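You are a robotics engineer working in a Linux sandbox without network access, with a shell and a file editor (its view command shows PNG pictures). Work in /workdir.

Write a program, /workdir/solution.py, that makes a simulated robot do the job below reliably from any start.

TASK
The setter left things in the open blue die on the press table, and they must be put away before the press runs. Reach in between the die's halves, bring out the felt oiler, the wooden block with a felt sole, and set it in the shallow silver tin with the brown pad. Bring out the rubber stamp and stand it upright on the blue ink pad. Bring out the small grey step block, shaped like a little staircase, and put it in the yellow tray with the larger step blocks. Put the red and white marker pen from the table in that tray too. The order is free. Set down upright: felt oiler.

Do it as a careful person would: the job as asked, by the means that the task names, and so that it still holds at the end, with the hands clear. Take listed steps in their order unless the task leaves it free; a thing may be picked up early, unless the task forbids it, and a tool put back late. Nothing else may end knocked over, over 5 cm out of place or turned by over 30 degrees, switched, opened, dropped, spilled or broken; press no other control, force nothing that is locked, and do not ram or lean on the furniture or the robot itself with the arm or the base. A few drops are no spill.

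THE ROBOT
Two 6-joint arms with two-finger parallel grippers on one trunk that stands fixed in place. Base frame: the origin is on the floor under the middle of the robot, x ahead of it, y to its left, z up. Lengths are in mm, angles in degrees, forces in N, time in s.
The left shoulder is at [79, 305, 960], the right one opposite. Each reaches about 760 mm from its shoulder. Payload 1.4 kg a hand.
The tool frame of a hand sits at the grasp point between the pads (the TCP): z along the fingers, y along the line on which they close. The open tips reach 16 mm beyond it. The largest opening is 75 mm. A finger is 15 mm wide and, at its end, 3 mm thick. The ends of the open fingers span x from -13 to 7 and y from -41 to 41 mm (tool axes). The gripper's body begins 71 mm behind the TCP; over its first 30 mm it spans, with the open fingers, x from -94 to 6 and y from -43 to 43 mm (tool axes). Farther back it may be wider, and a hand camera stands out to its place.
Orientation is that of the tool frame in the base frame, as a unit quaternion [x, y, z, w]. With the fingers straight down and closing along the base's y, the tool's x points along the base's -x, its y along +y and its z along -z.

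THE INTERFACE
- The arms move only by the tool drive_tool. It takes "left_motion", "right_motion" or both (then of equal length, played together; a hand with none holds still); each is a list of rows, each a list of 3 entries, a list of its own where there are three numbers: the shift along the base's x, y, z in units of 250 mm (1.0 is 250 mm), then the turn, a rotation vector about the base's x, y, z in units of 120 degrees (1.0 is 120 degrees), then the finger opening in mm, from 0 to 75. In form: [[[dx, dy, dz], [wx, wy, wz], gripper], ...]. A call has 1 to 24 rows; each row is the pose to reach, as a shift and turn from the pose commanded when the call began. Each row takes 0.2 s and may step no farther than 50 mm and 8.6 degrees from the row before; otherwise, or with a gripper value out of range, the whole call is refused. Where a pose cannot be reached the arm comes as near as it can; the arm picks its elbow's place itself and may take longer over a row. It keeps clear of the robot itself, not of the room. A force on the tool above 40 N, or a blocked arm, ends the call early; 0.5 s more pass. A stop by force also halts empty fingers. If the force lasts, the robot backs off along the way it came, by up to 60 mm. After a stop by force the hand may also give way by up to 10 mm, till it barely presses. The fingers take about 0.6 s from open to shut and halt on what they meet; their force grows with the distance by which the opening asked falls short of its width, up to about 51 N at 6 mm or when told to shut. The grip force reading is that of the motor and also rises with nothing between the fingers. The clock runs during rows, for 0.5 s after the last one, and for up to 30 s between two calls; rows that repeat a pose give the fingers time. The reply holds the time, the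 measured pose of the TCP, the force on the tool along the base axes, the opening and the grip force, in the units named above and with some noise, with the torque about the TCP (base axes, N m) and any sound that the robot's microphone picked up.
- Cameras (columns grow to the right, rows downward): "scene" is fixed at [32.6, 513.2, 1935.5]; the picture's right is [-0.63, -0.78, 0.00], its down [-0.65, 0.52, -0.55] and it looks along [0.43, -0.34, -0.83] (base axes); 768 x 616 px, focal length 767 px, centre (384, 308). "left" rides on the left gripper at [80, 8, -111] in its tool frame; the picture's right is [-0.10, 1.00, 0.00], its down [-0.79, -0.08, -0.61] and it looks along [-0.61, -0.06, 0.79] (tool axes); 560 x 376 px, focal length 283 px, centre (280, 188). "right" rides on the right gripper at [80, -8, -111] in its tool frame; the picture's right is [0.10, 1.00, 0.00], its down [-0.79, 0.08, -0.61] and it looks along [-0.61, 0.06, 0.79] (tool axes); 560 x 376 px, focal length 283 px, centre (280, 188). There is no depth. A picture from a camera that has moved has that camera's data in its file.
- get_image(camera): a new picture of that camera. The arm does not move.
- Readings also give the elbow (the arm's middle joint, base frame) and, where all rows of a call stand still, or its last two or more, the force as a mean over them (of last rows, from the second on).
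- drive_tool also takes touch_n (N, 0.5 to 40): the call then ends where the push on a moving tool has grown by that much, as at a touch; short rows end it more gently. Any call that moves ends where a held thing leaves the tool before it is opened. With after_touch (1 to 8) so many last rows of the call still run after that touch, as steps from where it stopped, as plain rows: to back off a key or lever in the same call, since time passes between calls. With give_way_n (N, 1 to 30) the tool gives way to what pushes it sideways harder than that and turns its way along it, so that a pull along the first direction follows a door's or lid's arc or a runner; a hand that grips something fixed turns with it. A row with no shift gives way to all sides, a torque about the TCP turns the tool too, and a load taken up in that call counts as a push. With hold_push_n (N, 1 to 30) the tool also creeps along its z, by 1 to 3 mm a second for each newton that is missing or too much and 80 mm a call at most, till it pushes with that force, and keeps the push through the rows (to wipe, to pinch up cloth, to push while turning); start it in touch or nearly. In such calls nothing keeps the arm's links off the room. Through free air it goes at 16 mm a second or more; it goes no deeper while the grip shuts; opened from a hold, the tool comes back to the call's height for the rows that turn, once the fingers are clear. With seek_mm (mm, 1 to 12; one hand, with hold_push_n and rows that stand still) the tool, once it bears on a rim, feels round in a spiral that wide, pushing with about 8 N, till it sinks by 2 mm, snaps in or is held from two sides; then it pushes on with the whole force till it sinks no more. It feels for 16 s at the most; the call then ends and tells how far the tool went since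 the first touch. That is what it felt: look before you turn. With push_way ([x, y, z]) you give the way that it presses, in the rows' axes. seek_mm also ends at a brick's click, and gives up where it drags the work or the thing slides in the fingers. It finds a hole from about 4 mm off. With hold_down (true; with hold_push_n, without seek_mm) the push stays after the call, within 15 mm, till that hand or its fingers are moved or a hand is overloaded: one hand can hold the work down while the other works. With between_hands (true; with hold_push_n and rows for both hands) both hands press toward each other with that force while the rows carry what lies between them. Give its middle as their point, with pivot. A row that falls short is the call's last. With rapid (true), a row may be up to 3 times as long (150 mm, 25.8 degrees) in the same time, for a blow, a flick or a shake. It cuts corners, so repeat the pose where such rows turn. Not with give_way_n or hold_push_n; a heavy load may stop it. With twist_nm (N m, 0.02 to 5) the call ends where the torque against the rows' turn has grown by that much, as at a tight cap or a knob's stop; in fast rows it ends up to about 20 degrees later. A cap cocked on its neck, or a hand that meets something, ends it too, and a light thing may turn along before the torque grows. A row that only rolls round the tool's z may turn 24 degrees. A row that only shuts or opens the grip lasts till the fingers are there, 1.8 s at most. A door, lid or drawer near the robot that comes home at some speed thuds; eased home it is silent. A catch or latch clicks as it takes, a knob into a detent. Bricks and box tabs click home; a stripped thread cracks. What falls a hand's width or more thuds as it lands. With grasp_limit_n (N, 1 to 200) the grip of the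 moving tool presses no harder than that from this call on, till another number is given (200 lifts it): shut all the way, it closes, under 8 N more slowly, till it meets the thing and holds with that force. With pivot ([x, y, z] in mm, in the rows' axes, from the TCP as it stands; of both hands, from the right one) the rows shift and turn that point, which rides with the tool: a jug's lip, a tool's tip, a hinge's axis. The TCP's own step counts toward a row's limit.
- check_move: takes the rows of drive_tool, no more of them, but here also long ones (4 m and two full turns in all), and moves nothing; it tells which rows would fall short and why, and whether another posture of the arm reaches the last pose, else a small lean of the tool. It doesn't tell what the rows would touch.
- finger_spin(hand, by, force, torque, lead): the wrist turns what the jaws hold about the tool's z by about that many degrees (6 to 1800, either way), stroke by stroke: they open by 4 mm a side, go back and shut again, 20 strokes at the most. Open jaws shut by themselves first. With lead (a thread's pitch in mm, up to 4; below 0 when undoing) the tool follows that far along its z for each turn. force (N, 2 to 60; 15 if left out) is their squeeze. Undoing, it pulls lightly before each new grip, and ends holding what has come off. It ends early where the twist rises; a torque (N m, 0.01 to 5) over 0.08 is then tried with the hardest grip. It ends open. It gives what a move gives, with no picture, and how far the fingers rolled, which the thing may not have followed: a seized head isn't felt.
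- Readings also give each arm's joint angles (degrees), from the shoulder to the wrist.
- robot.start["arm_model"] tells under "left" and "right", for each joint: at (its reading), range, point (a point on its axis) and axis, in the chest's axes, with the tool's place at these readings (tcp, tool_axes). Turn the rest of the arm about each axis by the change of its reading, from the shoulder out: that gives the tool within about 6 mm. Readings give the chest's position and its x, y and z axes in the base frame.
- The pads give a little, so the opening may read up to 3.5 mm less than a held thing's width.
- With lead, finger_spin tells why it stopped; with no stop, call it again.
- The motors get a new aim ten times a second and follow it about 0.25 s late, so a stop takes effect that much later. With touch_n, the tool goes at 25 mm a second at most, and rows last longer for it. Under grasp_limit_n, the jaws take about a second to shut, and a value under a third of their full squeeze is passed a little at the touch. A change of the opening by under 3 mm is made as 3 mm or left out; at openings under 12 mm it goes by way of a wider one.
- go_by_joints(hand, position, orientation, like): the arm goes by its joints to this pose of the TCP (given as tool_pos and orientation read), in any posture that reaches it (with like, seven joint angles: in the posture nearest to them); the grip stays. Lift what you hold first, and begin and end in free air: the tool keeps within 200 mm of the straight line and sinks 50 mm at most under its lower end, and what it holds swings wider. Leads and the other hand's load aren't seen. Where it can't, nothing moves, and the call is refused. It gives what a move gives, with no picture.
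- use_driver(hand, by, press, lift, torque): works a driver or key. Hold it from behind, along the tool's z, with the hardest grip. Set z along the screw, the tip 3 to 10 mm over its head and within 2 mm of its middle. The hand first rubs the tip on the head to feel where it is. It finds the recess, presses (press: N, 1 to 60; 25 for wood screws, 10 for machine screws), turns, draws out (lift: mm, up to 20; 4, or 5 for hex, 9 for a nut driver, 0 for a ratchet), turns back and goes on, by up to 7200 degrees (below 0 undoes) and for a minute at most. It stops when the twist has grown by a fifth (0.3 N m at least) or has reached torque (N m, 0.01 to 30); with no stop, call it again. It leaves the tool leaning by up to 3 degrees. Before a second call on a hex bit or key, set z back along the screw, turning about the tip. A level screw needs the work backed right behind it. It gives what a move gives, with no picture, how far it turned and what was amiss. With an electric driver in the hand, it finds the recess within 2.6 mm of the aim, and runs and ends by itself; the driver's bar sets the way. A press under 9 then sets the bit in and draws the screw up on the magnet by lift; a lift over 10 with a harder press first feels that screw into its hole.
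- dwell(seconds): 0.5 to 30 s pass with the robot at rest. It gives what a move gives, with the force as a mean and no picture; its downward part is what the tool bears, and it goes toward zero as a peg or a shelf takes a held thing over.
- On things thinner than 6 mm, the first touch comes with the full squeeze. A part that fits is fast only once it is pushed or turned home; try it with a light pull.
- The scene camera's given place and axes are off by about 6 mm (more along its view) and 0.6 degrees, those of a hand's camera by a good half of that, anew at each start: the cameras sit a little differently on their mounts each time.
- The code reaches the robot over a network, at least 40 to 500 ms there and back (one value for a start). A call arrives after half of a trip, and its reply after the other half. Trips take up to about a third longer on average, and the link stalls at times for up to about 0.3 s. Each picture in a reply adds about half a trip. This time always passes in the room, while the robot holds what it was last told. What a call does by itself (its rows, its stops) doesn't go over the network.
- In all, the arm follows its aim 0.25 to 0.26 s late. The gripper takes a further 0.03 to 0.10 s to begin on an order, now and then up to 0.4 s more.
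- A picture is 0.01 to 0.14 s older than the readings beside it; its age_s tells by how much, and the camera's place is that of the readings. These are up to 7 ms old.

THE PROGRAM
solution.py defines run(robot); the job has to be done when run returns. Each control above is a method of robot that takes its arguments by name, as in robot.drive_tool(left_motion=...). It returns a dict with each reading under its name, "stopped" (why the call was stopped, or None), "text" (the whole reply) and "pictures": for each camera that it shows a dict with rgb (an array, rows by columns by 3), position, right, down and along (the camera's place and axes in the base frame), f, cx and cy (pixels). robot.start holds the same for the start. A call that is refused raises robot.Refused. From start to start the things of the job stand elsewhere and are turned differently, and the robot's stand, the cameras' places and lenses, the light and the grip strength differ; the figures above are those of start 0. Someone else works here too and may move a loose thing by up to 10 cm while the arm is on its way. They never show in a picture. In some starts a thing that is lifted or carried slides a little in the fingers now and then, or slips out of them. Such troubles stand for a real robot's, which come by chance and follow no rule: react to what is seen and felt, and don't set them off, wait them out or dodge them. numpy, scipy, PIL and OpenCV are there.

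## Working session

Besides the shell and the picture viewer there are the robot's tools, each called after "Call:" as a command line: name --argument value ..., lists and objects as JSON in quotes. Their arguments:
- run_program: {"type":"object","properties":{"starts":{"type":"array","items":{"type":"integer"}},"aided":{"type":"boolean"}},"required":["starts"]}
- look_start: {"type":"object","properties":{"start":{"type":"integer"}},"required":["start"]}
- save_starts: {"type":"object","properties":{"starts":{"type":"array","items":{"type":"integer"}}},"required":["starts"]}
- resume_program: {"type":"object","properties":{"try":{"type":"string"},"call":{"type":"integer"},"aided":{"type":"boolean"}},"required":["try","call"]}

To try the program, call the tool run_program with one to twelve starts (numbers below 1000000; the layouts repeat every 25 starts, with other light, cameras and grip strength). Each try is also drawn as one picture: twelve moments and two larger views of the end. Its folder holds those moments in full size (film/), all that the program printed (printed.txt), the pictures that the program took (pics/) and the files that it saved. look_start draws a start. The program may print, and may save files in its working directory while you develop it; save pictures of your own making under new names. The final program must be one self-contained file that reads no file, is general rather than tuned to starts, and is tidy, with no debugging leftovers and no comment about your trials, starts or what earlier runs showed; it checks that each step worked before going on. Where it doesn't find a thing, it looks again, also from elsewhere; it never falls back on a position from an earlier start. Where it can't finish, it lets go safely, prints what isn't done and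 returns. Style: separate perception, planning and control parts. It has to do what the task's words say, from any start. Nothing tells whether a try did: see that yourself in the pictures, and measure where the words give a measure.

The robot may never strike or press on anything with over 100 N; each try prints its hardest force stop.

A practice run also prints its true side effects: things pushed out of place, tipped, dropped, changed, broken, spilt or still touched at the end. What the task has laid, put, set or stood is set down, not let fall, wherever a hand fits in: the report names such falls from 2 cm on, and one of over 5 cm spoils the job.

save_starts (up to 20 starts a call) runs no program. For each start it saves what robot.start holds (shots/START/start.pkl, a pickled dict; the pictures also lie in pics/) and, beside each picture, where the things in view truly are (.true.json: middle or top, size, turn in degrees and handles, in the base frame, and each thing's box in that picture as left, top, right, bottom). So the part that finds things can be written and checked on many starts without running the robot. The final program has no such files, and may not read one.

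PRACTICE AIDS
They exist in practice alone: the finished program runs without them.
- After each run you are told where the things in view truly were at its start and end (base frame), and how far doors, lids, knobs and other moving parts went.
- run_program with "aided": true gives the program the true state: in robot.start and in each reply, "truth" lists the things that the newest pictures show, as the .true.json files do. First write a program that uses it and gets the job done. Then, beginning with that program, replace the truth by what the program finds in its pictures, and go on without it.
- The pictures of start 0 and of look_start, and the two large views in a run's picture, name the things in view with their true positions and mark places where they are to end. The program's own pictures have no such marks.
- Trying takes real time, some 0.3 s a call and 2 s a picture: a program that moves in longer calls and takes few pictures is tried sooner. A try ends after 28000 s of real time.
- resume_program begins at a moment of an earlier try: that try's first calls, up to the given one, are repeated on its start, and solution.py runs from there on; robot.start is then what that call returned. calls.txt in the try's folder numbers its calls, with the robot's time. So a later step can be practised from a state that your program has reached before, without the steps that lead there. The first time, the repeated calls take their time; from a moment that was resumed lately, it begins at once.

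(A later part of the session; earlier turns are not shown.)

```bash
cd /workdir; cat src/45_search.py src/47_eyes.py
```

```text
GOOD, SURE, EXPECTED = 0.62, 0.76, 0.06


class Match(namedtuple("Match", "quality pose share rise", defaults=[0.0])):
    """How well a thing fits at a pose, how much of it is in view, and how much higher it seems."""

    @property
    def good(self):
        return (self.quality > GOOD and self.share > 0.3) or (self.quality > 0.88 and self.share > 0.15)

    @property
    def worth(self):
        return self.quality * self.share ** 0.25


NO_MATCH = Match(0.0, None, 0.0)


def find_press(picture):
    """The press in a scene picture, or None; the picture's camera is corrected by it."""
    given, trials = picture.camera, []
    for x, y in grid(range(480, 760, 90), range(-450, 451, 90)):
        guess = Guess.around(Pose([x, y, TABLE_HEIGHT]), [35, 35, 0, 0, 0, 2])
        outline = Outline.of_shape(picture, PRESS, guess, most=250)
        if len(outline) > 80:
            trials.append((Fit(picture, Guess(given), [outline]).coarse(BLURS[:1], 400), guess.pose))
    results = []
    for _, pose in sorted(trials, key=lambda trial: -trial[0])[:4]:
        picture.camera = given
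        camera = Guess.around(given, [4, 4, 6, 0.45, 0.45, 0.45], given.R)
        guess = Guess.around(pose, [15, 15, 0, 0, 0, 1])
        Fit(picture, camera, [Outline.of_shape(picture, PRESS, guess)]).coarse()
        outline = Outline.of_shape(picture, PRESS, guess, most=900)
        Fit(picture, camera, [outline]).fine()
        results.append((outline.quality(picture), guess.pose, camera.pose))
    quality, pose, picture.camera = max(results, key=lambda result: result[0], default=(0, None, given))
    return Body(PRESS, pose) if quality > 0.45 else None


def level_places(bodies, spacing=12.0):
    """Points on the free, level tops of the bodies, as far into the press as a hand can reach."""
    places = []
    for body in bodies:
        for solid in body.shape.solids:
            low, high = solid.low, np.minimum(solid.high, (200, np.inf, np.inf))
            if (high - low)[:2].min() > 55 and body.pose.R[2, 2] > 0.95:
                places.append(body.pose.outward(grid(
                    *[np.arange(low[k] + spacing / 2, high[k], spacing) for k in (0, 1)], [high[2]])))
    places = np.vstack(places)
    places = places[(places[:, 2] > TABLE_HEIGHT - 1) & (places[:, 2] < TABLE_HEIGHT + DIE_HEIGHT + 5)]
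    for body in bodies:
        places = places[body.distance(places + 8 * UP) > 4]
    return places


def sight_spreads(picture, place, spread):
    """Level axes along and across the line of sight, and how loosely a picture fixes each."""
    sight = unit(place - picture.camera.p)
    return about_z(heading(sight)), spread / np.array([max(-sight[2], 0.4), 1.0])


def likely_places(picture, kind, rest, places, screens, count):
    """The places that show a patch of the kind's key paint; the first ones are a little preferred."""
    key = kind.solids[0]
    raised = places + rest.outward([kind.middle, key.middle])[:, 2].max() * UP
    seen = picture.shows(raised)
    seen[seen] = ~picture.hidden(raised[seen], screens)
    places, raised, chosen = places[seen], raised[seen], []
    pixels, ring = picture.project(raised)[:, None], about_z(np.arange(0, 360, 45))[:, :2, 0]
    radii = picture.f / picture.depth(raised)[:, None, None] * key.radius
    inner, outer = (picture.read(LAYERS.index(kind.key or "busy"), pixels + share * radii * ring, 3.0).mean(1)
                    for share in (0.3, 1.5))
    scores = inner - 0.6 * outer + np.linspace(0 if kind.key else 0.4, 0, len(places))
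    while len(chosen) < count and len(scores) and scores.max() > 0.08:
        chosen.append(places[scores.argmax()])
        axes, reach = sight_spreads(picture, chosen[-1], 0.6 * key.radius)
        scores[np.linalg.norm(((places - chosen[-1]) @ axes)[:, :2] / reach, axis=1) < 1] = 0
    return chosen


def blurs_for(picture, kind, pose):
    """The blurs that suit the size at which the thing appears."""
    size = kind.radius * picture.f / max(picture.depth(pose.p), 30)
    return BLURS if size > 55 else BLURS[1:]


def fitted(picture, kind, guess, screens, widely=True):
    """Move the guess onto the thing in the picture; gives its outline there."""
    camera = Guess(picture.camera)
    outline = Outline.of_shape(picture, kind, guess, screens, most=150)
    if len(outline) >= 12:
        fit = Fit(picture, camera, [outline])
        if widely:
            fit.coarse(blurs_for(picture, kind, guess.pose), 600)
        else:
            fit.fine((5, 4))
        outline = Outline.of_shape(picture, kind, guess, screens)
    if len(outline) >= 12:
        Fit(picture, camera, [outline]).fine((4, 3, 2))
    return outline


def match(picture, kind, pose, screens, spread=4.0):
    """Fit a thing that rests near the pose and at its height, behind the screens."""
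    axes, spreads = sight_spreads(picture, pose.p, spread)
    results = []
    for widely in (False, True):
        guess = Guess.around(pose, [*spreads, 1.5 + spread / 8, 0, 0, 3 + spread / 4], axes)
        outline, rise = fitted(picture, kind, guess, screens, widely), guess.value[2]
        results.append(Match(outline.quality(picture), guess.pose.shifted(-rise * UP), outline.share, rise))
    near, far = results
    return far if far.worth > near.worth + 0.03 else near


def best_of(*results):
    return max(results, key=lambda result: result.worth, default=NO_MATCH)


def overlaps(body, others, depth=5.0):
    """Whether a body reaches into any of the others."""
    points = np.vstack([body.corners, body.cores])
    return any(other.distance(points).min() < -depth or
               (other.shape is not PRESS and body.distance(other.cores).min() < -1) for other in others)


def search(picture, kind, places, screens, rests, count):
    """The best fit of a thing at any of the places, lying in any of the given ways."""
    trials, key = [], kind.solids[0]
    for place in likely_places(picture, kind, rests[0][0], places, screens, count):
        axes, spreads = sight_spreads(picture, place, max(8, key.radius / 4))
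        for rest, period in rests:
            for yaw in range(0, period, 20):
                pose = Pose(place, about_z(yaw)) @ rest
                pose = pose.shifted((place - pose.outward(key.middle)) * (1, 1, 0))
                guess = Guess.around(pose, [*spreads, 0, 0, 0, 7], axes)
                outline = Outline.of_shape(picture, kind, guess, most=90)
                if len(outline) >= 12:
                    fit = Fit(picture, Guess(picture.camera), [outline])
                    score = fit.coarse(blurs_for(picture, kind, pose)[:2], 160)
                    trials.append((score * outline.share ** 0.5, guess.pose))
    trials.sort(key=lambda trial: -trial[0])
    poses = (pose for _, pose in trials if not overlaps(Body(kind, pose), screens, 8))
    results = [match(picture, kind, pose, screens) for pose in itertools.islice(poses, 8)]
    return best_of(*[result for result in results if result.share > (0.3 if kind.key else 0.5)
                     and not overlaps(Body(kind, result.pose), screens, 8)])


MOST_BLOCKS = 6


class Room:
    """What is known of the press and the loose things; handled ones may have tipped over."""

    def __init__(self, press):
        self.press, self.things, self.blocks = press, {}, []
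        self.handled, self.last_places = set(), {}

    def bodies(self, without=None):
        return [self.press, *self.blocks,
                *[body for kind, body in self.things.items() if kind is not without]]

    def put(self, kind, pose):
        """Note where a thing is; what lies in the tray goes along with it."""
        if kind is TRAY and TRAY in self.things:
            tray = self.things[TRAY]
            for body in self.bodies(TRAY)[1:]:
                if within(body.middle, tray):
                    body.pose = pose @ tray.pose.inverse() @ body.pose
        self.things[kind] = Body(kind, pose)

    def forget(self, kind):
        if kind in self.things:
            self.last_places[kind] = self.things.pop(kind).middle


def within(points, tray):
    """Which points are inside the tray, below its rim."""
    return (np.abs(tray.pose.inward(points) - TRAY.middle) < TRAY.corners.max(0) - TRAY.middle).all(-1)


class Eyes:
    """Takes the pictures and keeps the room and the arms' errors up to date from them."""

    def __init__(self, robot, arms):
        self.robot, self.arms = robot, arms
        self.room = self.scene_camera = None

    def _take(self, camera):
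        return Picture(self.robot.get_image(camera=camera)["pictures"][camera])

    def learn_mount(self, arm):
        """Find where the camera truly sits on the hand, from the open fingers that it sees."""
        arm.rest(1.0)
        picture = self._take(arm.side)
        arm.stated_mount = arm.linkage.forward(arm.reading).inverse() @ picture.camera
        camera = Guess.around(arm.stated_mount, [3, 3, 4.5, 0.35, 0.35, 0.35], arm.stated_mount.R)
        picture.camera = camera.pose
        fingers = Outline.of_lines(FINGER_LINES * (1, arm.mirror, 1))
        fit = Fit(picture, camera, [fingers])
        fit.coarse()
        fit.fine()
        quality = fingers.contrast(picture)
        log("mount", arm.side, camera.value, round(quality, 2))
        if quality > arm.mount_quality:
            arm.mount, arm.mount_quality = camera.pose, quality

    def scene_picture(self):
        picture = self._take("scene")
        picture.camera = self.scene_camera or picture.camera
        for arm in self.arms:
            middles, radii = arm.balls_at(arm.joints, arm.balls())
            for middle, radius in zip(middles, radii + 10):
                if picture.depth(middle) > 100:
                    picture.cover(middle + radius * about_z(np.arange(0, 360, 45))[:, 0]
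                                  @ picture.camera.R.T, 0)
        return picture

    def find_press(self):
        picture = self.scene_picture()
        press = find_press(picture)
        if press:
            self.room, self.scene_camera = Room(press), picture.camera
        return press is not None

    def look_over_scene(self, wanted=()):
        """Check the known things in the scene picture and look for the wanted ones."""
        picture = self.scene_picture()
        seen = self._recognise(picture, wanted, faint=(BLOCK,))
        if TRAY in seen:
            self._find_blocks(picture, TRAY in wanted)
        return seen

    def look_from_hand(self, arm, wanted=(), near=None):
        """The same with a hand's camera, which also tells where the hand truly is."""
        for _ in range(2):
            picture = self._take(arm.side)
            if arm.note_camera(picture.camera) < 1.5:
                break
        picture.camera = arm.mount
        hand = Body(hand_shape(arm.gap, arm.mirror), Pose())
        if arm.held:
            self._check_grip(picture, arm, hand)
        for body in filter(None, (hand, arm.held)):
            for solid in body.shape.solids:
                picture.cover(body.pose.outward(solid.points), 3)

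        room, camera = self.room, arm.camera_guess()
        registered = self._register(picture, camera)
        seen, guesses = self._recognise(picture, wanted, near=near), {}
        for kind, result in seen.items():
            guesses[kind] = Guess.around(result.pose, [20, 20, 0.4, 0, 0, 10])
            guesses[kind].value[2] = result.rise
        outlines = [Outline.of_shape(picture, kind, guess, room.bodies(kind)) for kind, guess in guesses.items()]
        if registered:
            outlines.append(Outline.of_shape(picture, PRESS, Guess(room.press.pose), room.bodies()[1:], 500))
        if sum(map(len, outlines)) > 20:
            covariance = Fit(picture, camera, outlines).fine((3, 3, 2))
            arm.correct(camera.value, covariance[:len(camera.value), :len(camera.value)])
            for kind, guess in guesses.items():
                room.put(kind, guess.pose.shifted(-guess.value[2] * UP))
        if TRAY in seen:
            self._find_blocks(picture, TRAY in wanted)
        trace(picture, self.room, arm, registered, seen)
        return seen

    def _register(self, picture, camera):
        """Correct a hand camera's pose by the press; tells whether that worked."""
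        press, *others = self.room.bodies()
        picture.camera = camera.pose
        for stage in (Fit.coarse, Fit.fine):
            outline = Outline.of_shape(picture, PRESS, Guess(press.pose), others)
            if len(outline) < 40:
                break
            stage(Fit(picture, camera, [outline]))
        else:
            log("  register", round(outline.quality(picture), 2), len(outline), camera.value)
            if outline.quality(picture) > 0.45:
                return True
        camera.value = 0 * camera.value
        picture.camera = camera.pose
        return False

    def _check_grip(self, picture, arm, hand):
        """Measure how the held thing sits in the fingers, where it may have slid or swung."""
        kind, results = arm.held.shape, []
        for tries, swing in enumerate((0, 0, 18, -18, 36, -36, 54, -54, 72, -72)):
            guess = Guess.around(Pose(R=turns(LEFT, swing)) @ arm.held.pose, [5, 2.5, 5, 2.5, 6, 2.5])
            outline = fitted(picture, kind, guess, [hand], widely=tries > 0)
            doubt = 0.12 * ramp(arm.held.pose.apart(guess.pose)[1], 6, 18)
            results.append(Match(outline.contrast(picture) - doubt, guess.pose, outline.share))
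            if results[-1].quality > SURE:
                break
        best = best_of(*results)
        log("  grip", round(best.quality, 2), round(best.share, 2), len(results), *arm.held.pose.offset(best.pose))
        if best.good:
            arm.held = Body(kind, best.pose)

    def _recognise(self, picture, wanted, faint=(), near=None):
        """The matches of the kinds that the picture shows, each noted at its place.

        A thing that is plainly no longer at its place, and is found nowhere else, is forgotten.
        """
        room, seen = self.room, {}
        for kind in LOOSE:
            known, screens = room.things.get(kind), room.bodies(kind)
            if kind is TRAY:
                screens = [body for body in screens if not (known and within(body.middle, known))]
            result, missed = NO_MATCH, kind in wanted
            if known:
                result = match(picture, kind, known.pose, screens)
                result = result._replace(quality=result.quality + EXPECTED)
                steep = unit(picture.camera.p - known.middle)[2] > 0.5
                gone = kind.key and steep and result.share > 0.7 and result.quality < 0.55
                missed = gone or (missed and result.share > 0.3)
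                if missed and result.quality < SURE:
                    result = best_of(result, match(picture, kind, known.pose, screens, 13.0))
            if missed and not result.good:
                log("  miss", kind.name, round(result.quality, 2), round(result.share, 2))
                result = self._search(picture, kind, screens, known.middle if known else near)
            if known and result.share or kind in wanted:
                log("  see", kind.name, round(result.quality, 2), round(result.share, 2))
            if result.good and (kind not in faint or result.quality > SURE):
                room.put(kind, result.pose)
                seen[kind] = result
            elif missed and kind not in faint:
                room.forget(kind)
        return seen

    def _search(self, picture, kind, screens, near):
        """Look for a thing all over the picture, or only near a point; upright first."""
        places = level_places(screens if kind in CARRIED else screens[:1])
        if kind not in CARRIED:
            places = places[places[:, 2] < TABLE_HEIGHT + 5]
        if near is not None:
            distances = np.linalg.norm(places - near, axis=1)
            places = places[np.argsort(distances)[:(distances < 240).sum()]]
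        count = 6 if kind.key else 45
        result = search(picture, kind, places, screens, kind.rests[:1], count)
        if result.quality < SURE and kind in self.room.handled and len(kind.rests) > 1:
            tipped = search(picture, kind, places, screens, kind.rests[1:], count * 2 // 3)
            result = best_of(result, tipped._replace(quality=tipped.quality - 0.05))
        return result

    def _find_blocks(self, picture, look_for_more):
        room = self.room
        for block in room.blocks:
            result = match(picture, LARGE_BLOCK, block.pose,
                           [body for body in room.bodies() if body is not block])
            if result.good:
                block.pose = result.pose
        for _ in range(MOST_BLOCKS - len(room.blocks) if look_for_more else 0):
            screens = room.bodies()
            places = level_places(screens[1:], 8.0)
            places = places[within(places, room.things[TRAY])]
            result = search(picture, LARGE_BLOCK, places, screens, LARGE_BLOCK.rests, 3)
            log("  large", round(result.quality, 2), round(result.share, 2))
            if not result.good:
                break
            room.blocks.append(Body(LARGE_BLOCK, result.pose))
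```

```bash
cd /workdir; cat src/30_kinematics.py src/50_planning.py
```

```text
# ----------------------------------------------------------------------------
# Kinematics of one arm
# ----------------------------------------------------------------------------

JOINTS = [0, 1, 3, 4, 5, 6]


class Linkage:
    """An arm with an upright first joint, three parallel ones and a two-joint wrist."""

    def __init__(self, model, chest):
        self.zero = np.array(model["at"])[JOINTS]
        self.low, self.high = np.array(model["range"])[JOINTS].T
        self.points = chest.outward(np.array(model["point"])[JOINTS])
        self.axes = unit(np.array(model["axis"])[JOINTS] @ chest.R.T)
        tool_axes = Rotation.from_matrix(np.array(model["tool_axes"]).T).as_matrix()
        self.tool = chest @ Pose(model["tcp"], tool_axes)
        self.wrist = self.points[4] + self.axes[4] * ((self.points[5] - self.points[4]) @ self.axes[4])

    def links(self, joints):
        """How each link has moved from where it is at the model's readings."""
        motions, motion = [], Pose()
        for k, (point, axis) in enumerate(zip(self.points, self.axes)):
            R = turns(axis, joints[..., k] - self.zero[k])
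            motion = motion @ Pose(point - R @ point, R)
            motions.append(motion)
        return motions

    def forward(self, joints):
        return self.links(joints)[-1] @ self.tool

    def balls(self, joints, hand):
        """The middles and radii of balls that fill the arm, with those of its hand."""
        _, shoulder, elbow, knuckle, motor, _ = self.points
        parts = [(1, np.linspace(shoulder, elbow, 6), 42), (2, np.linspace(elbow, knuckle, 6), 42),
                 (3, [motor + k * unit(motor - self.wrist) for k in (8, 40)], 35),
                 (5, self.tool.outward(hand[:, :3]), hand[:, 3])]
        links = self.links(joints)
        return (np.concatenate([links[k].outward(middles) for k, middles, _ in parts], axis=-2),
                np.concatenate([np.broadcast_to(radii, len(middles)) for _, middles, radii in parts]))

    def twists(self, joints, point):
        """The shift of a point of the tool, and its turn, for a degree of each joint."""
        links = self.links(joints)
        axes = np.array([link.R @ axis for link, axis in zip(links, self.axes)])
        origins = np.array([link.outward(origin) for link, origin in zip(links, self.points)])
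        return np.c_[np.radians(np.cross(axes, point - origins)), axes]

    def inverse(self, poses):
        """The joint angles for tool poses, elbow up; NaN where they are out of reach."""
        base, shoulder, elbow, knuckle = self.points[:4]
        upright, hinge, _, _, swing, roll = self.axes
        motion = poses @ self.tool.inverse()
        wrist = motion.outward(self.wrist) - base
        first = angle_about(upright, self.wrist - base, wrist)
        undo = turns(upright, -first)
        R, wrist = undo @ motion.R, rotated(undo, wrist) + base

        along, across = hinge @ roll, hinge @ np.cross(swing, roll)
        aside = (R @ roll) @ hinge / np.hypot(along, across)
        fifth = np.degrees(np.arcsin(aside.clip(-1, 1)) * np.sign(across) - np.arctan(along / across))
        pitch = angle_about(hinge, turns(swing, fifth) @ roll, R @ roll)
        sixth = angle_about(roll, hinge @ R, turns(swing, -fifth) @ hinge)

        span = wrist - turns(hinge, pitch) @ (self.wrist - knuckle) - shoulder
        upper, fore = elbow - shoulder, knuckle - elbow
        cosine = ((span ** 2).sum(-1) - upper @ upper - fore @ fore) / (
            2 * np.linalg.norm(upper) * np.linalg.norm(fore))
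        bend = np.degrees(np.arccos(np.where(np.abs(cosine) < 1, cosine, np.nan)))
        third = bend - angle_about(hinge, upper, fore)
        second = angle_about(hinge, upper + turns(hinge, third) @ fore, span)
        change = np.stack([first, second, third, pitch - second - third, fifth, sixth], -1)
        middle = (self.low + self.high) / 2
        return middle + wrapped(self.zero + change - middle)


# ----------------------------------------------------------------------------
# Planning: where to look from, how to grip, where to set down and which way to go
# ----------------------------------------------------------------------------

# Places to set a thing down: its poses, their costs, the height from which it is lowered,
# the heights down to which the hand has to be free (the wish first), and how far it may lean.
Places = namedtuple("Places", "poses costs hover free lean")
Option = namedtuple("Option", "cost arm grip place")
RELEASE_PLAY = 12.0


def pointing(pitch, yaw):
    """The tool's orientation, raised by pitch from straight down and turned by yaw."""
    return about_z(yaw) @ turns(LEFT, 180 - np.asarray(pitch, float))


def levelness(tool):
    """1 for a hand that points level with its camera under it, 0 for one far from that."""
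    return ramp(-tool.R[..., 2, 0], 0.75, 0.95)


def backed_off(tool, share=1.0):
    """The pose from which the hand comes to a grip, and to which it withdraws.

    A level hand also nods there, unless it is high up: that lifts the camera under it.
    """
    low = 1 - ramp(tool.p[..., 2] - TABLE_HEIGHT - DIE_HEIGHT, 20, 45)
    return Pose(tool.p + share * (26 * UP - 60 * tool.R[..., 2]),
                tool.R @ turns(LEFT, 12 * min(share, 1) * levelness(tool) * low))


def raised(tool, height):
    """The pose to which a thing is lifted; a level hand tips up and back, which needs no more reach."""
    tip = levelness(tool) * height
    return Pose(tool.p + height * UP - 0.3 * tip[..., None] * tool.R[..., 2], tool.R @ turns(LEFT, -tip / 7))


def pick_poses(tool):
    return [tool, backed_off(tool, 0.4), backed_off(tool), raised(tool, 20)]


def strain(arm, joints):
    """The cost of postures; without end near the joints' limits and the stretched arm."""
    joints = joints - arm.error[:6]
    margin = np.minimum(joints - arm.linkage.low, arm.linkage.high - joints)
    base, _, elbow, _, swing, roll = np.moveaxis(joints, -1, 0)
    fine = (margin.min(-1) > 3) & (elbow > 27) & (np.abs(swing - 90) < 66) & (np.abs(base) < 110)
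    cost = (3 * np.exp(-margin.clip(0) / 7).sum(-1) + 6 * np.exp((27 - elbow) / 9)
            + ((swing - 90) / 40) ** 2 + (roll / 110) ** 2)
    return np.where(fine, cost, np.inf)


def leeway(middles, radii, bodies):
    """How far each ball stays from the bodies, beyond what it has to."""
    points = middles.reshape(-1, 3)
    gaps = np.min([body.distance(points, 80.0) for body in bodies + [STAND]], axis=0)
    return gaps.reshape(middles.shape[:-1]) - radii - 8 * ramp(radii, 3, 20)


def clearances(arm, joints, hand, bodies):
    return leeway(*arm.balls_at(joints, hand), bodies)


def crowding(slack, radii):
    """The cost of the balls' leeway; without end where one has none."""
    weights = 1.2 + 3 * ramp(radii, 12, 21)
    return np.where(slack.min(-1) > -0.5, np.exp(-slack.clip(0) / 7) @ weights, np.inf)


def cheapest(arm, tools, costs, passing, hand, bodies):
    """The tool poses that the arm can take and pass, best first, as (cost, index)."""
    costs = costs + strain(arm, arm.joints_for(tools))
    order, few = np.argsort(costs)[:min(np.isfinite(costs).sum(), 30000)], hand[::-5]
    bounds = np.full(len(costs), np.inf)
    for first in range(0, len(order), 3000):
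        batch = order[first:first + 3000]
        middles = passing(tools[batch])[0].outward(few[:, :3])
        bounds[batch] = costs[batch] + 2.5 * crowding(leeway(middles, few[:, 3], bodies), few[:, 3])
    order, ready = np.argsort(bounds)[:min(np.isfinite(bounds).sum(), 3000)], []
    for first in range(0, len(order), 100):
        batch = order[first:first + 100]
        while ready and ready[0][0] < bounds[batch[0]] + 4 + first / 100:
            yield heapq.heappop(ready)
        joints = np.stack([arm.joints_for(poses) for poses in passing(tools[batch])], 1)
        strains = strain(arm, joints)
        fine = np.isfinite(strains).all(1)
        if fine.any():
            middles, radii = arm.balls_at(joints[fine], hand)
            totals = (costs[batch[fine]] + strains[fine].max(1) - strains[fine, 0]
                      + crowding(leeway(middles, radii, bodies).min(1), radii))
            for total, index in zip(totals, batch[fine]):
                if np.isfinite(total):
                    heapq.heappush(ready, (total, index))
    yield from sorted(ready)


class FloorMap:
    """How far each point of a level surface is from its rim and from what stands on it."""

    CELL, CORNER, CELLS = 2.0, np.array([100.0, -1300.0]), (1300, 500)

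    def __init__(self, bodies, level):
        free = np.zeros(self.CELLS, np.uint8)
        parts = [(body.pose.outward(solid.points), solid) for body in bodies for solid in body.shape.solids]
        for points, solid in sorted(parts, key=lambda part: part[0][:, 2].max()):
            top = points[:, 2].max()
            if top > level - 2.5 and points[:, 2].min() < level + 130:
                cv2.fillConvexPoly(free, cv2.convexHull(self._cells(points)),
                                   int(top < level + 2.5 and solid.paint != "black"))
        self.room = cv2.distanceTransform(free, cv2.DIST_L2, 3) * self.CELL

    def _cells(self, points):
        cells = ((points[..., :2] - self.CORNER) / self.CELL).round()
        return cells.astype(np.int32)

    def room_at(self, points):
        cells = self._cells(points).clip(0, np.array(self.CELLS[::-1]) - 1)
        return self.room[cells[..., 1], cells[..., 0]]


class Planner:
    def __init__(self, room, arms):
        self.room, self.arms = room, arms

    def _free_places(self, kind, frame, points, rests, least, wanted):
        """Poses at the points of the frame that leave some room around the thing."""
        floor = FloorMap(self.room.bodies(kind), frame.outward(points[0])[2])
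        points = frame.outward(points)
        points = points[floor.room_at(points) > least + 8]
        poses, costs = [], []
        for (rest, cost), yaw in itertools.product(rests, range(0, 360, 15)):
            trials = Pose(points, frame.R @ about_z(yaw)) @ rest
            clearance = floor.room_at(trials.outward(kind.skin)).min(-1)
            poses.append(trials[clearance > least])
            costs.append(cost + 10 * np.exp((least - clearance[clearance > least]) / wanted))
        return Pose.joined(poses), np.concatenate(costs)

    def goals(self, kind, home):
        """The places at which a thing counts as put away in its home."""
        frame = self.room.things[home].pose
        if home is TRAY:
            rests = [kind.resting_on(sole) for sole in turns(AHEAD, np.arange(-120, 121, 10)) @ DOWN]
            heights = np.array([rest.outward(kind.middle)[2] for rest in rests])
            points = grid(range(-66, 67, 6), range(-96, 97, 4), [4])
            return Places(*self._free_places(kind, frame, points, list(zip(rests, heights - heights.min())),
                                             2, 6), hover=88, free=(10, 21, 32), lean=40)
        yaws = grid((0, 180) if home is INK_PAD else (0, 90, 180, 270), (-16, -8, 0, 8, 16))
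        costs = (yaws[:, 1] / 8) ** 2 + 4 * (yaws[:, 0] % 180 > 0)
        return Places(frame @ Pose(home.solids[0].high * UP, about_z(yaws.sum(1))), costs,
                      hover=55, free=(0,), lean=40)

    def waysides(self, kind, near):
        """Free places on the table at which a thing can be left for another grip."""
        points = grid(TABLE_EDGE + np.array([50, 65, 80, 110, 150, 190]), range(-900, 901, 15), [0])
        rests = [(rest, 12 * (rest.R[2, 2] < 0.9)) for rest, _ in kind.rests[:3]]
        poses, costs = self._free_places(kind, self.room.press.pose, points, rests, 8, 12)
        return Places(poses, costs + np.linalg.norm(poses.p - near, axis=1) / 100,
                      hover=55, free=(0,), lean=110)

    def is_free(self, arm, pose, margin=5.0):
        """Whether the arm can take the pose with some room to spare."""
        joints = arm.joints_for(pose)
        return bool(np.isfinite(strain(arm, joints))
                    and clearances(arm, joints, arm.balls(), self.room.bodies()).min() > margin)

    def below(self, point):
        """Where a thing that falls from the point comes to lie."""
        places = level_places([self.room.press])
        places = places[places[:, 2] < max(point[2], TABLE_HEIGHT + 5)]
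        return places[np.linalg.norm((places - point)[:, :2], axis=1).argmin()] + 15 * UP

    def picks(self, arm, thing, most=36):
        """The best grips with which the arm can take the thing, as (cost, index)."""
        kind = thing.shape
        tools = thing.pose @ kind.grips
        return list(itertools.islice(cheapest(
            arm, tools, kind.grip_costs + 10 * ramp(tools.R[:, 2, 2], 0, 0.2), pick_poses,
            hand_balls(kind.opening(kind.widths.max())), self.room.bodies(kind)), most))

    def placings(self, arm, kind, grips, costs, places, width, free):
        """The ways to set a thing down with any of the grips, best first."""
        def passing(tool):
            low = tool.shifted(free * UP)
            return [low, backed_off(low, 0.3), backed_off(low, 0.6), backed_off(low),
                    low.shifted(places.hover * 0.4 * UP), tool.shifted(places.hover * UP)]

        down = -np.einsum("pk,gk->pg", places.poses.R[:, 2], grips.R[..., 2])
        near = np.linalg.norm(places.poses.p - arm.linkage.points[0], axis=1)[:, None] < 720
        place, grip = np.nonzero((down > np.cos(np.radians(places.lean))) & near)
        totals = costs[grip] + places.costs[place] + 8 * (1 - down[place, grip])
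        kept = np.argsort(totals)[:120000]
        place, grip = place[kept], grip[kept]
        for cost, k in cheapest(arm, places.poses[place] @ grips[grip], totals[kept], passing,
                                hand_balls(min(FULL_OPENING, width + RELEASE_PLAY)), self.room.bodies(kind)):
            yield Option(cost, arm, grip[k], places.poses[place[k]])

    def _options(self, thing, places):
        """The ways to bring the thing to one of the places in one grip, best first."""
        def with_arm(arm):
            kind, picks = thing.shape, self.picks(arm, thing, 150 if len(places.poses) < 100 else 36)
            if picks:
                costs, indices = map(np.array, zip(*picks))
                for option in self.placings(arm, kind, kind.grips[indices], costs, places,
                                            kind.widths[indices].max(), places.free[0]):
                    yield option._replace(grip=indices[option.grip])

        return heapq.merge(*map(with_arm, self.arms), key=lambda option: option.cost)

    def first_move(self, thing, goals, stops):
        """The first grip of a way to the goals with so many stops on the table, or None."""
        if not stops:
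            return next(self._options(thing, goals), None)
        tried, plans = [], []
        for option in self._options(thing, self.waysides(thing.shape, goals.poses.p.mean(0))):
            if any(far < 70 and angle < 35 for far, angle in map(option.place.apart, tried)):
                continue
            tried.append(option.place)
            rest = self.first_move(Body(thing.shape, option.place), goals, stops - 1)
            if rest:
                plans.append(option._replace(cost=option.cost + rest.cost))
            if len(plans) >= (4 if stops == 1 else 1) or len(tried) >= 16:
                break
        return min(plans, key=lambda option: option.cost, default=None)

    def lookouts(self, arm, thing, tool):
        """At most one free pose well before a grip, with as much of the thing in view as may be."""
        share, nod, sink = grid((2.0, 1.5), (0, 8, 16, 24), (0, 20, 40)).T
        poses = Pose.joined([backed_off(tool, each) for each in share]) @ Pose(R=turns(LEFT, nod))
        poses = poses.shifted(-(sink * levelness(tool))[:, None] * UP)
        cameras = poses @ arm.mount
        sights = cameras.inverse().outward(thing.corners)
        unseen = (np.abs(sights[..., :2]) > sights[..., 2:] * (0.85, 0.56)).any(-1)
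        unseen = np.mean(unseen | [self.room.press.entry(eye, thing.corners + 3 * UP) < 1 for eye in cameras.p], -1)
        ranked = cheapest(arm, poses, 30 * unseen + nod / 8 + sink / 20 - 4 * share, lambda pose: [pose],
                          hand_balls(FULL_OPENING), self.room.bodies())
        return [poses[k] for _, k in itertools.islice(ranked, 1)]

    def viewpoints(self, target, ignoring):
        """Poses from which a hand's camera sees the point, best first, as (arm, pose)."""
        options, bodies = [], self.room.bodies()
        spots = target + np.vstack([np.eye(3), -np.eye(3)]) * (25, 25, 12)
        for arm in [arm for arm in self.arms if arm.held] or self.arms:
            pitch, yaw, distance = grid(range(0, 80, 5), range(-45, 46, 15), range(210, 380, 32)).T
            R = pointing(pitch, yaw + heading(target - arm.linkage.points[0]))
            sight = R @ arm.mount.R @ unit(np.array([0, -0.33, 1]))
            eyes = target - distance[:, None] * sight
            tools = Pose(eyes - R @ arm.mount.p, R)
            costs = (2 / np.maximum(-sight[:, 2], 0.05) + np.abs(distance - 240) / 30
                     + 6 * arm.parked + np.abs(yaw) / 30)
            for cost, k in itertools.islice(cheapest(
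                    arm, tools, costs, lambda tool: [tool, tool.shifted(-15 * UP)], arm.balls(), bodies), 25):
                hidden = np.min([body.entry(eyes[k], spots) for body in self.room.bodies(ignoring)], 0) < 0.97
                options.append((cost + 25 * hidden.mean(), arm, tools[k]))
        return [option[1:] for option in sorted(options, key=lambda option: option[0])]

    def route(self, arm, goal):
        """A smooth, free path of joint angles from the arm's posture to the goal, or None."""
        start, hand, bodies = arm.joints, arm.balls(), self.room.bodies()
        random = np.random.default_rng(0)
        t = np.linspace(0, 1, 31)[:, None]
        line = start + t * (goal - start)
        bows = np.hstack([3 * t * (1 - t) ** 2, 3 * t ** 2 * (1 - t)])
        ends = clearances(arm, line[[0, -1]], hand, bodies)
        best = (np.inf, None)
        for spread, count in ((0, 1), (10, 30), (22, 40), (22, 40), (40, 60), (40, 60), (40, 60)):
            bends = random.normal(size=(count, 2, 6)) + random.normal(size=(count, 1, 6))
            paths = line + bows @ (bends * spread * (0.5, 0.8, 0.8, 0.8, 0.3, 0.3))
            worst = strain(arm, paths[:, 2:-2]).max(1)
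            paths = paths[np.isfinite(worst) | (spread == 0)]
            if not len(paths):
                continue
            tools = arm.pose_at(paths)
            gone = np.linalg.norm(np.diff(tools.p, axis=1, prepend=tools.p[:, :1]), axis=2).cumsum(1)[..., None]
            wanted = np.minimum(np.minimum(ends[0] + 0.2 * gone, ends[1] + 0.2 * (gone[:, -1:] - gone)), 22)
            slack = clearances(arm, paths, hand, bodies)
            short = (wanted - slack).max((1, 2)).clip(0)
            costs = gone[:, -1, 0] / 40 + short + np.abs(paths - line).max((1, 2)) / 10
            if arm.held:
                beyond = TABLE_EDGE + 50 - self.room.press.pose.inward(tools.p)[..., 0]
                costs += beyond.max(1).clip(0) / 5
            costs[(slack < np.minimum(wanted - 2, 5)).any((1, 2))] = np.inf
            k = costs.argmin()
            if costs[k] < best[0]:
                best = (costs[k], paths[k], short[k])
            if best[1] is not None and best[2] < (3 if spread < 20 else 8):
                break
        return best[1]
```

```bash
cd /workdir; cat src/60_control.py src/70_task.py
```

```text
# ----------------------------------------------------------------------------
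# Control: driving one arm and its fingers
# ----------------------------------------------------------------------------

class Setback(Exception):
    """A step did not work out."""


class Hopeless(Setback):
    """A step failed in every way that there is to take it."""


class Arm:
    """One arm. error holds what the pictures tell of its joints' offsets and its shift."""

    ROW_LENGTH, ROW_ANGLE, MOST_ROWS = 38.0, 6.8, 22

    def __init__(self, robot, side):
        self.robot, self.side, self.mirror = robot, side, 1 if side == "left" else -1
        chest = Pose(robot.start["chest position"], np.array(robot.start["chest axes"]).T)
        self.linkage = Linkage(robot.start["arm_model"][side], chest)
        self.error, self.covariance = np.zeros(9), np.diag([1.5] + [1.7] * 5 + [7, 7, 3]) ** 2
        self.mount = self.stated_mount = self.held = self.lost_at = None
        self.mount_quality, self.opening, self.parked = -1.0, FULL_OPENING, False
        self._note(robot.start)
        self.last_seen = self.reading

    def _note(self, reply):
        self.reading = np.array(reply[f"{self.side}_joint angles"])[JOINTS]
        self.gap = float(np.clip(reply[f"{self.side}_finger_gap"], 0, FULL_OPENING))
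        self.force = np.array(reply[f"{self.side}_contact_force"])

    @property
    def joints(self):
        return self.reading + self.error[:6]

    @property
    def pose(self):
        return self.pose_at(self.joints)

    def pose_at(self, joints):
        return self.linkage.forward(joints).shifted(self.error[6:])

    def joints_for(self, poses):
        return self.linkage.inverse(poses.shifted(-self.error[6:]))

    def balls(self):
        """Balls that fill the hand and what it holds, in the tool frame."""
        if not self.held:
            return hand_balls(self.gap)
        skin = self.held.pose.outward(self.held.shape.skin[::2])
        return np.vstack([hand_balls(self.gap), np.c_[skin, np.full(len(skin), 3.0)]])

    def balls_at(self, joints, hand):
        middles, radii = self.linkage.balls(joints, hand)
        return middles + self.error[6:], radii

    def note_camera(self, stated):
        """Take the posture from a picture; gives how far the camera has crept since."""
        crept = np.linalg.norm((self.linkage.forward(self.reading) @ self.stated_mount).p - stated.p)
        self.reading = self.linkage.inverse(stated @ self.stated_mount.inverse())
        return crept

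    def camera_guess(self):
        """The camera's pose; it grows less sure as the arm moves between pictures."""
        doubt = 0.25 + 0.75 * ramp(np.abs(self.reading - self.last_seen).max(), 0, 60)
        self.covariance = self.covariance + np.diag(doubt * np.array([0.6] * 6 + [1.5] * 3)) ** 2
        self.last_seen, camera = self.reading, self.pose @ self.mount
        twists = np.vstack([self.linkage.twists(self.joints, camera.p - self.error[6:]), np.eye(3, 6)])
        return Guess(camera, twists, self.covariance)

    def correct(self, change, covariance):
        self.error, self.covariance = self.error + change, covariance

    def rest(self, seconds):
        self._note(self.robot.dwell(seconds=seconds))

    def _drive(self, shifts, spins, **options):
        """One call; tells whether it ran to its end, or else stopped at a touch."""
        rows = [[(shift / 250).tolist(), (spin / 120).tolist(), float(self.opening)]
                for shift, spin in zip(shifts, spins)]
        try:
            reply = self.robot.drive_tool(**{f"{self.side}_motion": rows}, **options)
        except self.robot.Refused as refusal:
            raise Setback(f"the robot refused a move ({refusal})") from None
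        self._note(reply)
        record(self, reply, len(rows))
        if self.held and self.gap < 8:
            lost, self.held, self.lost_at = self.held.shape, None, self.pose.p
            raise Setback(f"the {lost.name} slipped out of the fingers")
        if reply["stopped"] and "touch_n" in options and "as was asked" in reply["stopped"]:
            return False
        if reply["stopped"]:
            raise Setback(f"the {self.side} arm was stopped ({reply['stopped']})")
        return True

    def follow(self, path, pace=1.0, **options):
        """Go along a path of joint angles, easing in and out of every call."""
        self.parked = False
        path = path - self.error[:6]
        poses = self.linkage.forward(path)
        steps = poses[:-1].inverse() @ poses[1:]
        lengths, angles = Pose().apart(steps)
        effort = np.r_[0, np.maximum(lengths / self.ROW_LENGTH, angles / self.ROW_ANGLE).cumsum()]
        rows = max(2.0, effort[-1] * np.pi / 2 / pace + 1)
        calls = int(np.ceil(rows / self.MOST_ROWS))
        eased = (1 - np.cos(np.linspace(0, np.pi, int(np.ceil(rows / calls)) + 1))) / 2
        for call in range(calls):
            marks = effort[-1] * (call + np.r_[eased, 1, 1]) / calls
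            poses = self.linkage.forward(np.transpose([np.interp(marks, effort, angle) for angle in path.T]))
            if not self._drive(*poses[0].offset(poses[1:]), **options):
                return False
        return True

    def slide(self, target, pace=0.6, **options):
        """Move the tool in a straight line."""
        start = self.pose
        shift, spin = start.offset(target)
        shares = np.linspace(0, 1, 9)
        path = self.joints_for(Pose(start.p + shares[:, None] * shift,
                                    np.array([turn(share * spin) for share in shares]) @ start.R))
        path = path[np.logical_and.accumulate(np.isfinite(path).all(1))]
        if len(path) < 2:
            raise Setback(f"the {self.side} arm cannot reach that far")
        return self.follow(path, pace, **options)

    def settle(self, target, within=2.5):
        """Go to the target and work off what the soft joints leave between it and the tool."""
        for _ in range(5):
            distance, angle = self.pose.apart(target)
            if distance < within and angle < within:
                break
            self.slide(target)
        log("  settled", *self.pose.offset(target))
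        if self.pose.apart(target)[0] > within + 10:
            raise Setback(f"the {self.side} arm does not get to its aim")

    def lift(self, height):
        """Raise the tool; a load lets the joints sag, so this may take several goes."""
        start = self.pose
        for _ in range(6):
            self.slide(raised(start, height + 8), pace=0.4)
            if self.pose.p[2] > start.p[2] + height:
                return
        raise Setback(f"the {self.side} hand does not come up")

    def lower(self, target, beyond):
        """Lower the tool until it bears on something; gives how far above the target that is."""
        for _ in range(8):
            height = self.pose.p[2]
            self.slide(target.shifted((min(height - target.p[2], 0) - 7) * UP), touch_n=14.0)
            above = self.pose.p[2] - target.p[2]
            log("  lower", round(above, 1), self.force)
            if height - self.pose.p[2] < 2 or above < -beyond:
                break
        return above

    def set_fingers(self, opening, **options):
        self.opening = opening
        self._drive(np.zeros((3, 3)), np.zeros((3, 3)), **options)



# ----------------------------------------------------------------------------
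# The job
# ----------------------------------------------------------------------------

HOMES = {PEN: TRAY, BLOCK: TRAY, OILER: TIN, STAMP: INK_PAD}
PARKING_HEIGHT = TABLE_HEIGHT + 115
MOST_SETBACKS = 8


def is_home(thing, home):
    """Whether a thing lies in the tray, or stands upright on the pad that is meant for it."""
    if home.shape is TRAY:
        return bool(within(thing.middle, home))
    pose, pad = home.pose.inverse() @ thing.pose, home.shape.solids[0]
    sole = pose.outward(thing.shape.corners[thing.shape.corners[:, 2] < 5])
    return bool(pose.R[2, 2] > 0.98 and abs(pose.p[2] - pad.high[2]) < 8
                and (np.abs(sole[:, :2]) < pad.high[:2] + 3).all())


def level_pose(kind, pose, bodies):
    """The pose into which a thing settles when it is let go there."""
    rest = max((rest for rest, _ in kind.rests), key=lambda rest: rest.R[2] @ pose.R[2])
    middle, R = pose.outward(kind.middle), pose.R @ rest.R.T
    places = level_places(bodies)
    places = places[np.linalg.norm((places - middle)[:, :2], axis=1) < 30]
    bottom = pose.outward(kind.corners)[:, 2].min()
    level = places[np.abs(places[:, 2] - bottom).argmin(), 2] if len(places) else bottom
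    return Pose([*middle[:2], level], about_z(heading(R[:, 0]))) @ rest


class Job:
    def __init__(self, robot):
        self.arms = [Arm(robot, side) for side in ("left", "right")]
        self.eyes = Eyes(robot, self.arms)
        self.room = self.planner = None

    # -- moving about

    def parking_joints(self, arm):
        """A posture with the hand swung out to the side, out of the scene camera's way."""
        yaw = 80 * arm.mirror
        place = (arm.linkage.points[0] + 250 * about_z(yaw)[:, 0]) * (1, 1, 0) + PARKING_HEIGHT * UP
        return arm.joints_for(Pose(place, pointing(5, yaw)))

    def travel(self, arm, joints):
        path = self.planner.route(arm, joints)
        if path is None:
            raise Setback(f"there is no free way for the {arm.side} arm")
        arm.follow(path, 0.7 if arm.held else 1.0)

    def park(self, arms):
        for arm in arms:
            if not arm.parked:
                self.travel(arm, self.parking_joints(arm))
                arm.parked = True

    def go(self, arm, pose):
        """Bring a hand to a pose in free air, with the other arm out of its way."""
        self.park([other for other in self.arms if other is not arm])
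        self.travel(arm, arm.joints_for(pose))
        arm.settle(pose, 12)

    # -- looking

    def prepare(self):
        """Swing the arms aside, learn how the cameras sit, and find what is in view."""
        for arm in self.arms:
            if arm.gap < FULL_OPENING - 2:
                arm.set_fingers(FULL_OPENING)
            if arm.pose.p[2] < PARKING_HEIGHT - 10:
                arm.slide(arm.pose.shifted((PARKING_HEIGHT - arm.pose.p[2]) * UP), pace=1.0)
            self.eyes.learn_mount(arm)
            arm.follow(np.linspace(arm.joints, self.parking_joints(arm), 20))
            arm.parked = True
            if arm.mount_quality < 0.7:
                self.eyes.learn_mount(arm)
        if not any(self.eyes.find_press() for _ in range(3)):
            raise Setback("the press is not in view")
        self.room = self.eyes.room
        self.planner = Planner(self.room, self.arms)
        self.eyes.look_over_scene([kind for kind in LOOSE if kind is not BLOCK])

    def look_at(self, target, wanted, skip=0):
        """Point a hand's camera at a place; gives the match of the wanted thing there."""
        views = self.planner.viewpoints(target, wanted)
        if not views:
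            return NO_MATCH
        arm, pose = views[min(skip, len(views) - 1)]
        self.go(arm, pose)
        return self.eyes.look_from_hand(arm, [wanted], target).get(wanted, NO_MATCH)

    def locate(self, kind):
        """Find a thing: where it was last, else by the scene camera, else on a tour."""
        def certain(result):
            if result.good and result.quality < (0.68 if kind.key else SURE):
                result = self.look_at(self.room.things[kind].middle, kind, 4)
            if not result.good:
                self.room.things.pop(kind, None)
            return result.good

        press, last = self.room.press.pose, self.room.last_places.get(kind)
        die = press.outward(grid([95], (-100, 0, 100), [DIE_HEIGHT + 20]))
        table = press.outward(grid((-90, -220), range(-480, 481, 160), [15]))
        first = [last] if last is not None else die if kind in (BLOCK, OILER, STAMP) else []
        if any(certain(self.look_at(place, kind)) for place in first):
            return
        self.park([arm for arm in self.arms if not arm.held])
        if certain(self.eyes.look_over_scene([kind]).get(kind, NO_MATCH)):
            return
        self.room.handled.add(kind)
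        tour = np.vstack([die, table] if kind in CARRIED else [table])
        tour = tour[np.argsort(np.linalg.norm(tour - (die[1] if last is None else last), axis=1))]
        if not any(certain(self.look_at(place, kind)) for place in tour):
            raise Hopeless(f"the {kind.name} is nowhere to be seen")

    # -- handling

    def aim(self, arm, kind, grip):
        """Bring the open hand before a thing, looking at it on the way; gives the pose to grip in."""
        planned = self.room.things[kind].pose
        tool = planned @ kind.grips[grip]
        arm.opening = kind.opening(kind.widths[grip])
        seen = False
        for lookout in self.planner.lookouts(arm, self.room.things[kind], tool) + [None]:
            self.go(arm, backed_off(tool) if lookout is None else lookout)
            seen |= kind in self.eyes.look_from_hand(arm, [kind])
            if kind not in self.room.things or (lookout is None and not seen):
                self.room.forget(kind)
                raise Setback(f"the {kind.name} is not where it was")
            pose = self.room.things[kind].pose
            distance, angle = planned.apart(pose)
            if distance > 20 or angle > 12:
                raise Setback(f"the {kind.name} lies otherwise than was planned for")
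            tool = pose @ kind.grips[grip]
        return tool

    def pick(self, arm, kind, grip):
        """Take a thing with the given grip and draw it out into free air."""
        tool, width = self.aim(arm, kind, grip), kind.widths[grip]
        arm.settle(backed_off(tool, 0.55))
        self.room.handled.add(kind)
        if kind is PEN:
            arm.settle(backed_off(tool, 0.14), 3)
            arm.lower(tool, 8)
        else:
            arm.settle(tool)
        note("grip", arm, kind, tool)
        arm.set_fingers(0, grasp_limit_n=kind.squeeze)
        log("  gap", arm.gap, width)
        if not max(8, width - 19) < arm.gap < width + 19:
            raise Setback(f"the fingers missed the {kind.name}")
        tool = arm.pose
        held = tool.inverse() @ self.room.things.pop(kind).pose
        arm.held = Body(kind, held.shifted(-(held @ kind.grips[grip]).p[1] * LEFT))
        arm.lift(12)
        arm.settle(backed_off(tool), 10)

    def placing(self, arm, places):
        """The best tool pose at which the held thing rests at one of the places, or None."""
        nods = np.array([0, -4, 4, -8, 8])
        grips = arm.held.pose.inverse() @ Pose(R=turns(LEFT, nods))
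        for free in places.free:
            for option in self.planner.placings(arm, arm.held.shape, grips, (nods / 2) ** 2, places, arm.gap, free):
                log("  placing", free, round(option.cost, 1), option.place.p, nods[option.grip], arm.joints_for(option.place @ grips[option.grip]))
                return option.place @ grips[option.grip]
        return None

    def put_down(self, arm, find_places, look):
        """Carry the held thing over one of the places, look again, and set it down.

        Tells whether there was a place for it.
        """
        places = find_places()
        tool = self.placing(arm, places)
        for _ in range(4):
            if tool is None:
                return False
            self.go(arm, tool.shifted(places.hover * UP))
            look()
            places, before = find_places(), tool
            distance, angle = (tool @ arm.held.pose).apart(places.poses)
            tool = self.placing(arm, places._replace(costs=places.costs + np.minimum((distance + angle) / 6, 14)))
            if tool is not None and np.less(before.apart(tool), (30, 20)).all():
                break
        else:
            raise Setback(f"the place for the {arm.held.shape.name} keeps changing")
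        arm.settle(tool.shifted(places.hover * UP), 4)
        arm.settle(tool.shifted((places.hover - 42) * UP))
        if arm.lower(tool, 14) > places.free[-1] + 12:
            raise Setback(f"something is in the way of the {arm.held.shape.name}")
        self.release(arm)
        return True

    def release(self, arm):
        kind, tool = arm.held.shape, arm.pose
        note("release", arm, kind, arm.pose)
        self.room.put(kind, level_pose(kind, tool @ arm.held.pose, self.room.bodies()))
        arm.held = None
        arm.set_fingers(min(FULL_OPENING, arm.gap + RELEASE_PLAY + 3))
        arm.slide(backed_off(tool), pace=0.45)
        arm.set_fingers(FULL_OPENING)

    def carry_home(self, arm):
        """Set the held thing down in its home and look at it; tells whether the grip allowed that."""
        kind = arm.held.shape
        home = HOMES[kind]

        def look():
            if home not in self.eyes.look_from_hand(arm, [home]):
                self.room.forget(home)
                self.locate(home)

        if not self.put_down(arm, lambda: self.planner.goals(kind, home), look):
            return False
        if home is TRAY:
            self.eyes.look_from_hand(arm)
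        elif kind not in self.eyes.look_from_hand(arm, [kind]):
            self.room.forget(kind)
        return True

    def carry_aside(self, arm, wish):
        """Set the held thing down on the free table, as like the wished pose as may be."""
        kind = arm.held.shape

        def places():
            found = self.planner.waysides(kind, wish.p)
            distance, angle = wish.apart(found.poses)
            return found._replace(costs=found.costs + distance / 15 + angle / 8)

        def look():
            self.eyes.look_from_hand(arm)
            self.eyes.look_over_scene()

        if not self.put_down(arm, places, look):
            raise Setback(f"there is no room to set the {kind.name} down")

    def withdraw(self, arm):
        """Draw a hand that is among the things back into free air."""
        if not arm.held and arm.opening < 10:
            arm.set_fingers(min(FULL_OPENING, arm.gap + 30))
        if not self.planner.is_free(arm, arm.pose, 12):
            for pose in (backed_off(arm.pose), arm.pose.shifted(50 * UP), backed_off(arm.pose, 0.5)):
                if np.isfinite(strain(arm, arm.joints_for(pose))):
                    arm.slide(pose)
                    break
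        if not arm.held and arm.opening < FULL_OPENING:
            arm.set_fingers(FULL_OPENING)

    # -- the steps of the job

    def is_done(self, kind):
        things = self.room.things
        return kind in things and HOMES[kind] in things and is_home(things[kind], things[HOMES[kind]])

    def advance(self, kind):
        """Take the next step that brings a thing nearer to its home."""
        home = HOMES[kind]
        if home not in self.room.things:
            return self.locate(home)
        for arm in self.arms:
            if arm.held:
                return self.carry_home(arm) or self.carry_aside(arm, Pose(self.room.things[home].pose.p))
        if kind not in self.room.things:
            return self.locate(kind)
        thing, goals = self.room.things[kind], self.planner.goals(kind, home)
        for stops in range(3):
            move = self.planner.first_move(thing, goals, stops)
            if move:
                break
        else:
            self.room.forget(kind)
            raise Setback(f"no grip brings the {kind.name} to the {home.name}")
        log("PLAN", kind.name, stops, move.arm.side, round(move.cost, 1), move.place.p,
            move.arm.joints_for(thing.pose @ kind.grips[move.grip]), move.arm.joints_for(move.place @ kind.grips[move.grip]))
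        self.pick(move.arm, kind, move.grip)
        if stops:
            self.carry_aside(move.arm, move.place)

    def put_away(self, kind):
        """Bring one thing to its home, over stops on the table where one grip won't do."""
        setbacks = 0
        for _ in range(MOST_SETBACKS + 10):
            if self.is_done(kind) or setbacks > MOST_SETBACKS:
                break
            try:
                self.advance(kind)
            except Setback as setback:
                print(f"Setback: {setback}.")
                log("SETBACK", setback)
                setbacks += MOST_SETBACKS / 2 if isinstance(setback, Hopeless) else 1
                self.recover(kind)
        self.empty_hands()
        log("RESULT", kind.name, self.is_done(kind))

    def recover(self, kind):
        for arm in self.arms:
            if not arm.parked:
                with contextlib.suppress(Setback):
                    self.withdraw(arm)
            if arm.lost_at is not None:
                self.room.last_places[kind], arm.lost_at = self.planner.below(arm.lost_at), None

    def empty_hands(self):
        """Set down whatever is still held, wherever that can be done."""
        for arm in self.arms:
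            for _ in range(2):
                if arm.held:
                    with contextlib.suppress(Setback):
                        self.carry_aside(arm, Pose(self.planner.below(arm.pose.p)))
            if arm.held:
                with contextlib.suppress(Setback):
                    arm.lower(arm.pose.shifted((TABLE_HEIGHT - arm.pose.p[2]) * UP), 0)
                with contextlib.suppress(Setback):
                    if arm.held:
                        self.release(arm)

    def review(self):
        """Park the hands and check the places of all things in the scene picture."""
        for arm in self.arms:
            for _ in range(3):
                try:
                    self.park([arm])
                except Setback:
                    with contextlib.suppress(Setback):
                        self.withdraw(arm)
        self.eyes.look_over_scene()
        return [kind for kind in CARRIED if not self.is_done(kind)]


def run(robot):
    job = Job(robot)
    try:
        job.prepare()
    except Setback as setback:
        print(f"Nothing is done: {setback}.")
        return
    left = CARRIED
    for _ in range(2):
        for kind in left:
            job.put_away(kind)
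        left = job.review()
        if not left:
            print("All four things are put away.")
            break
    for kind in left:
        print(f"Not done: the {kind.name} is not in its place, the {HOMES[kind].name}.")
```

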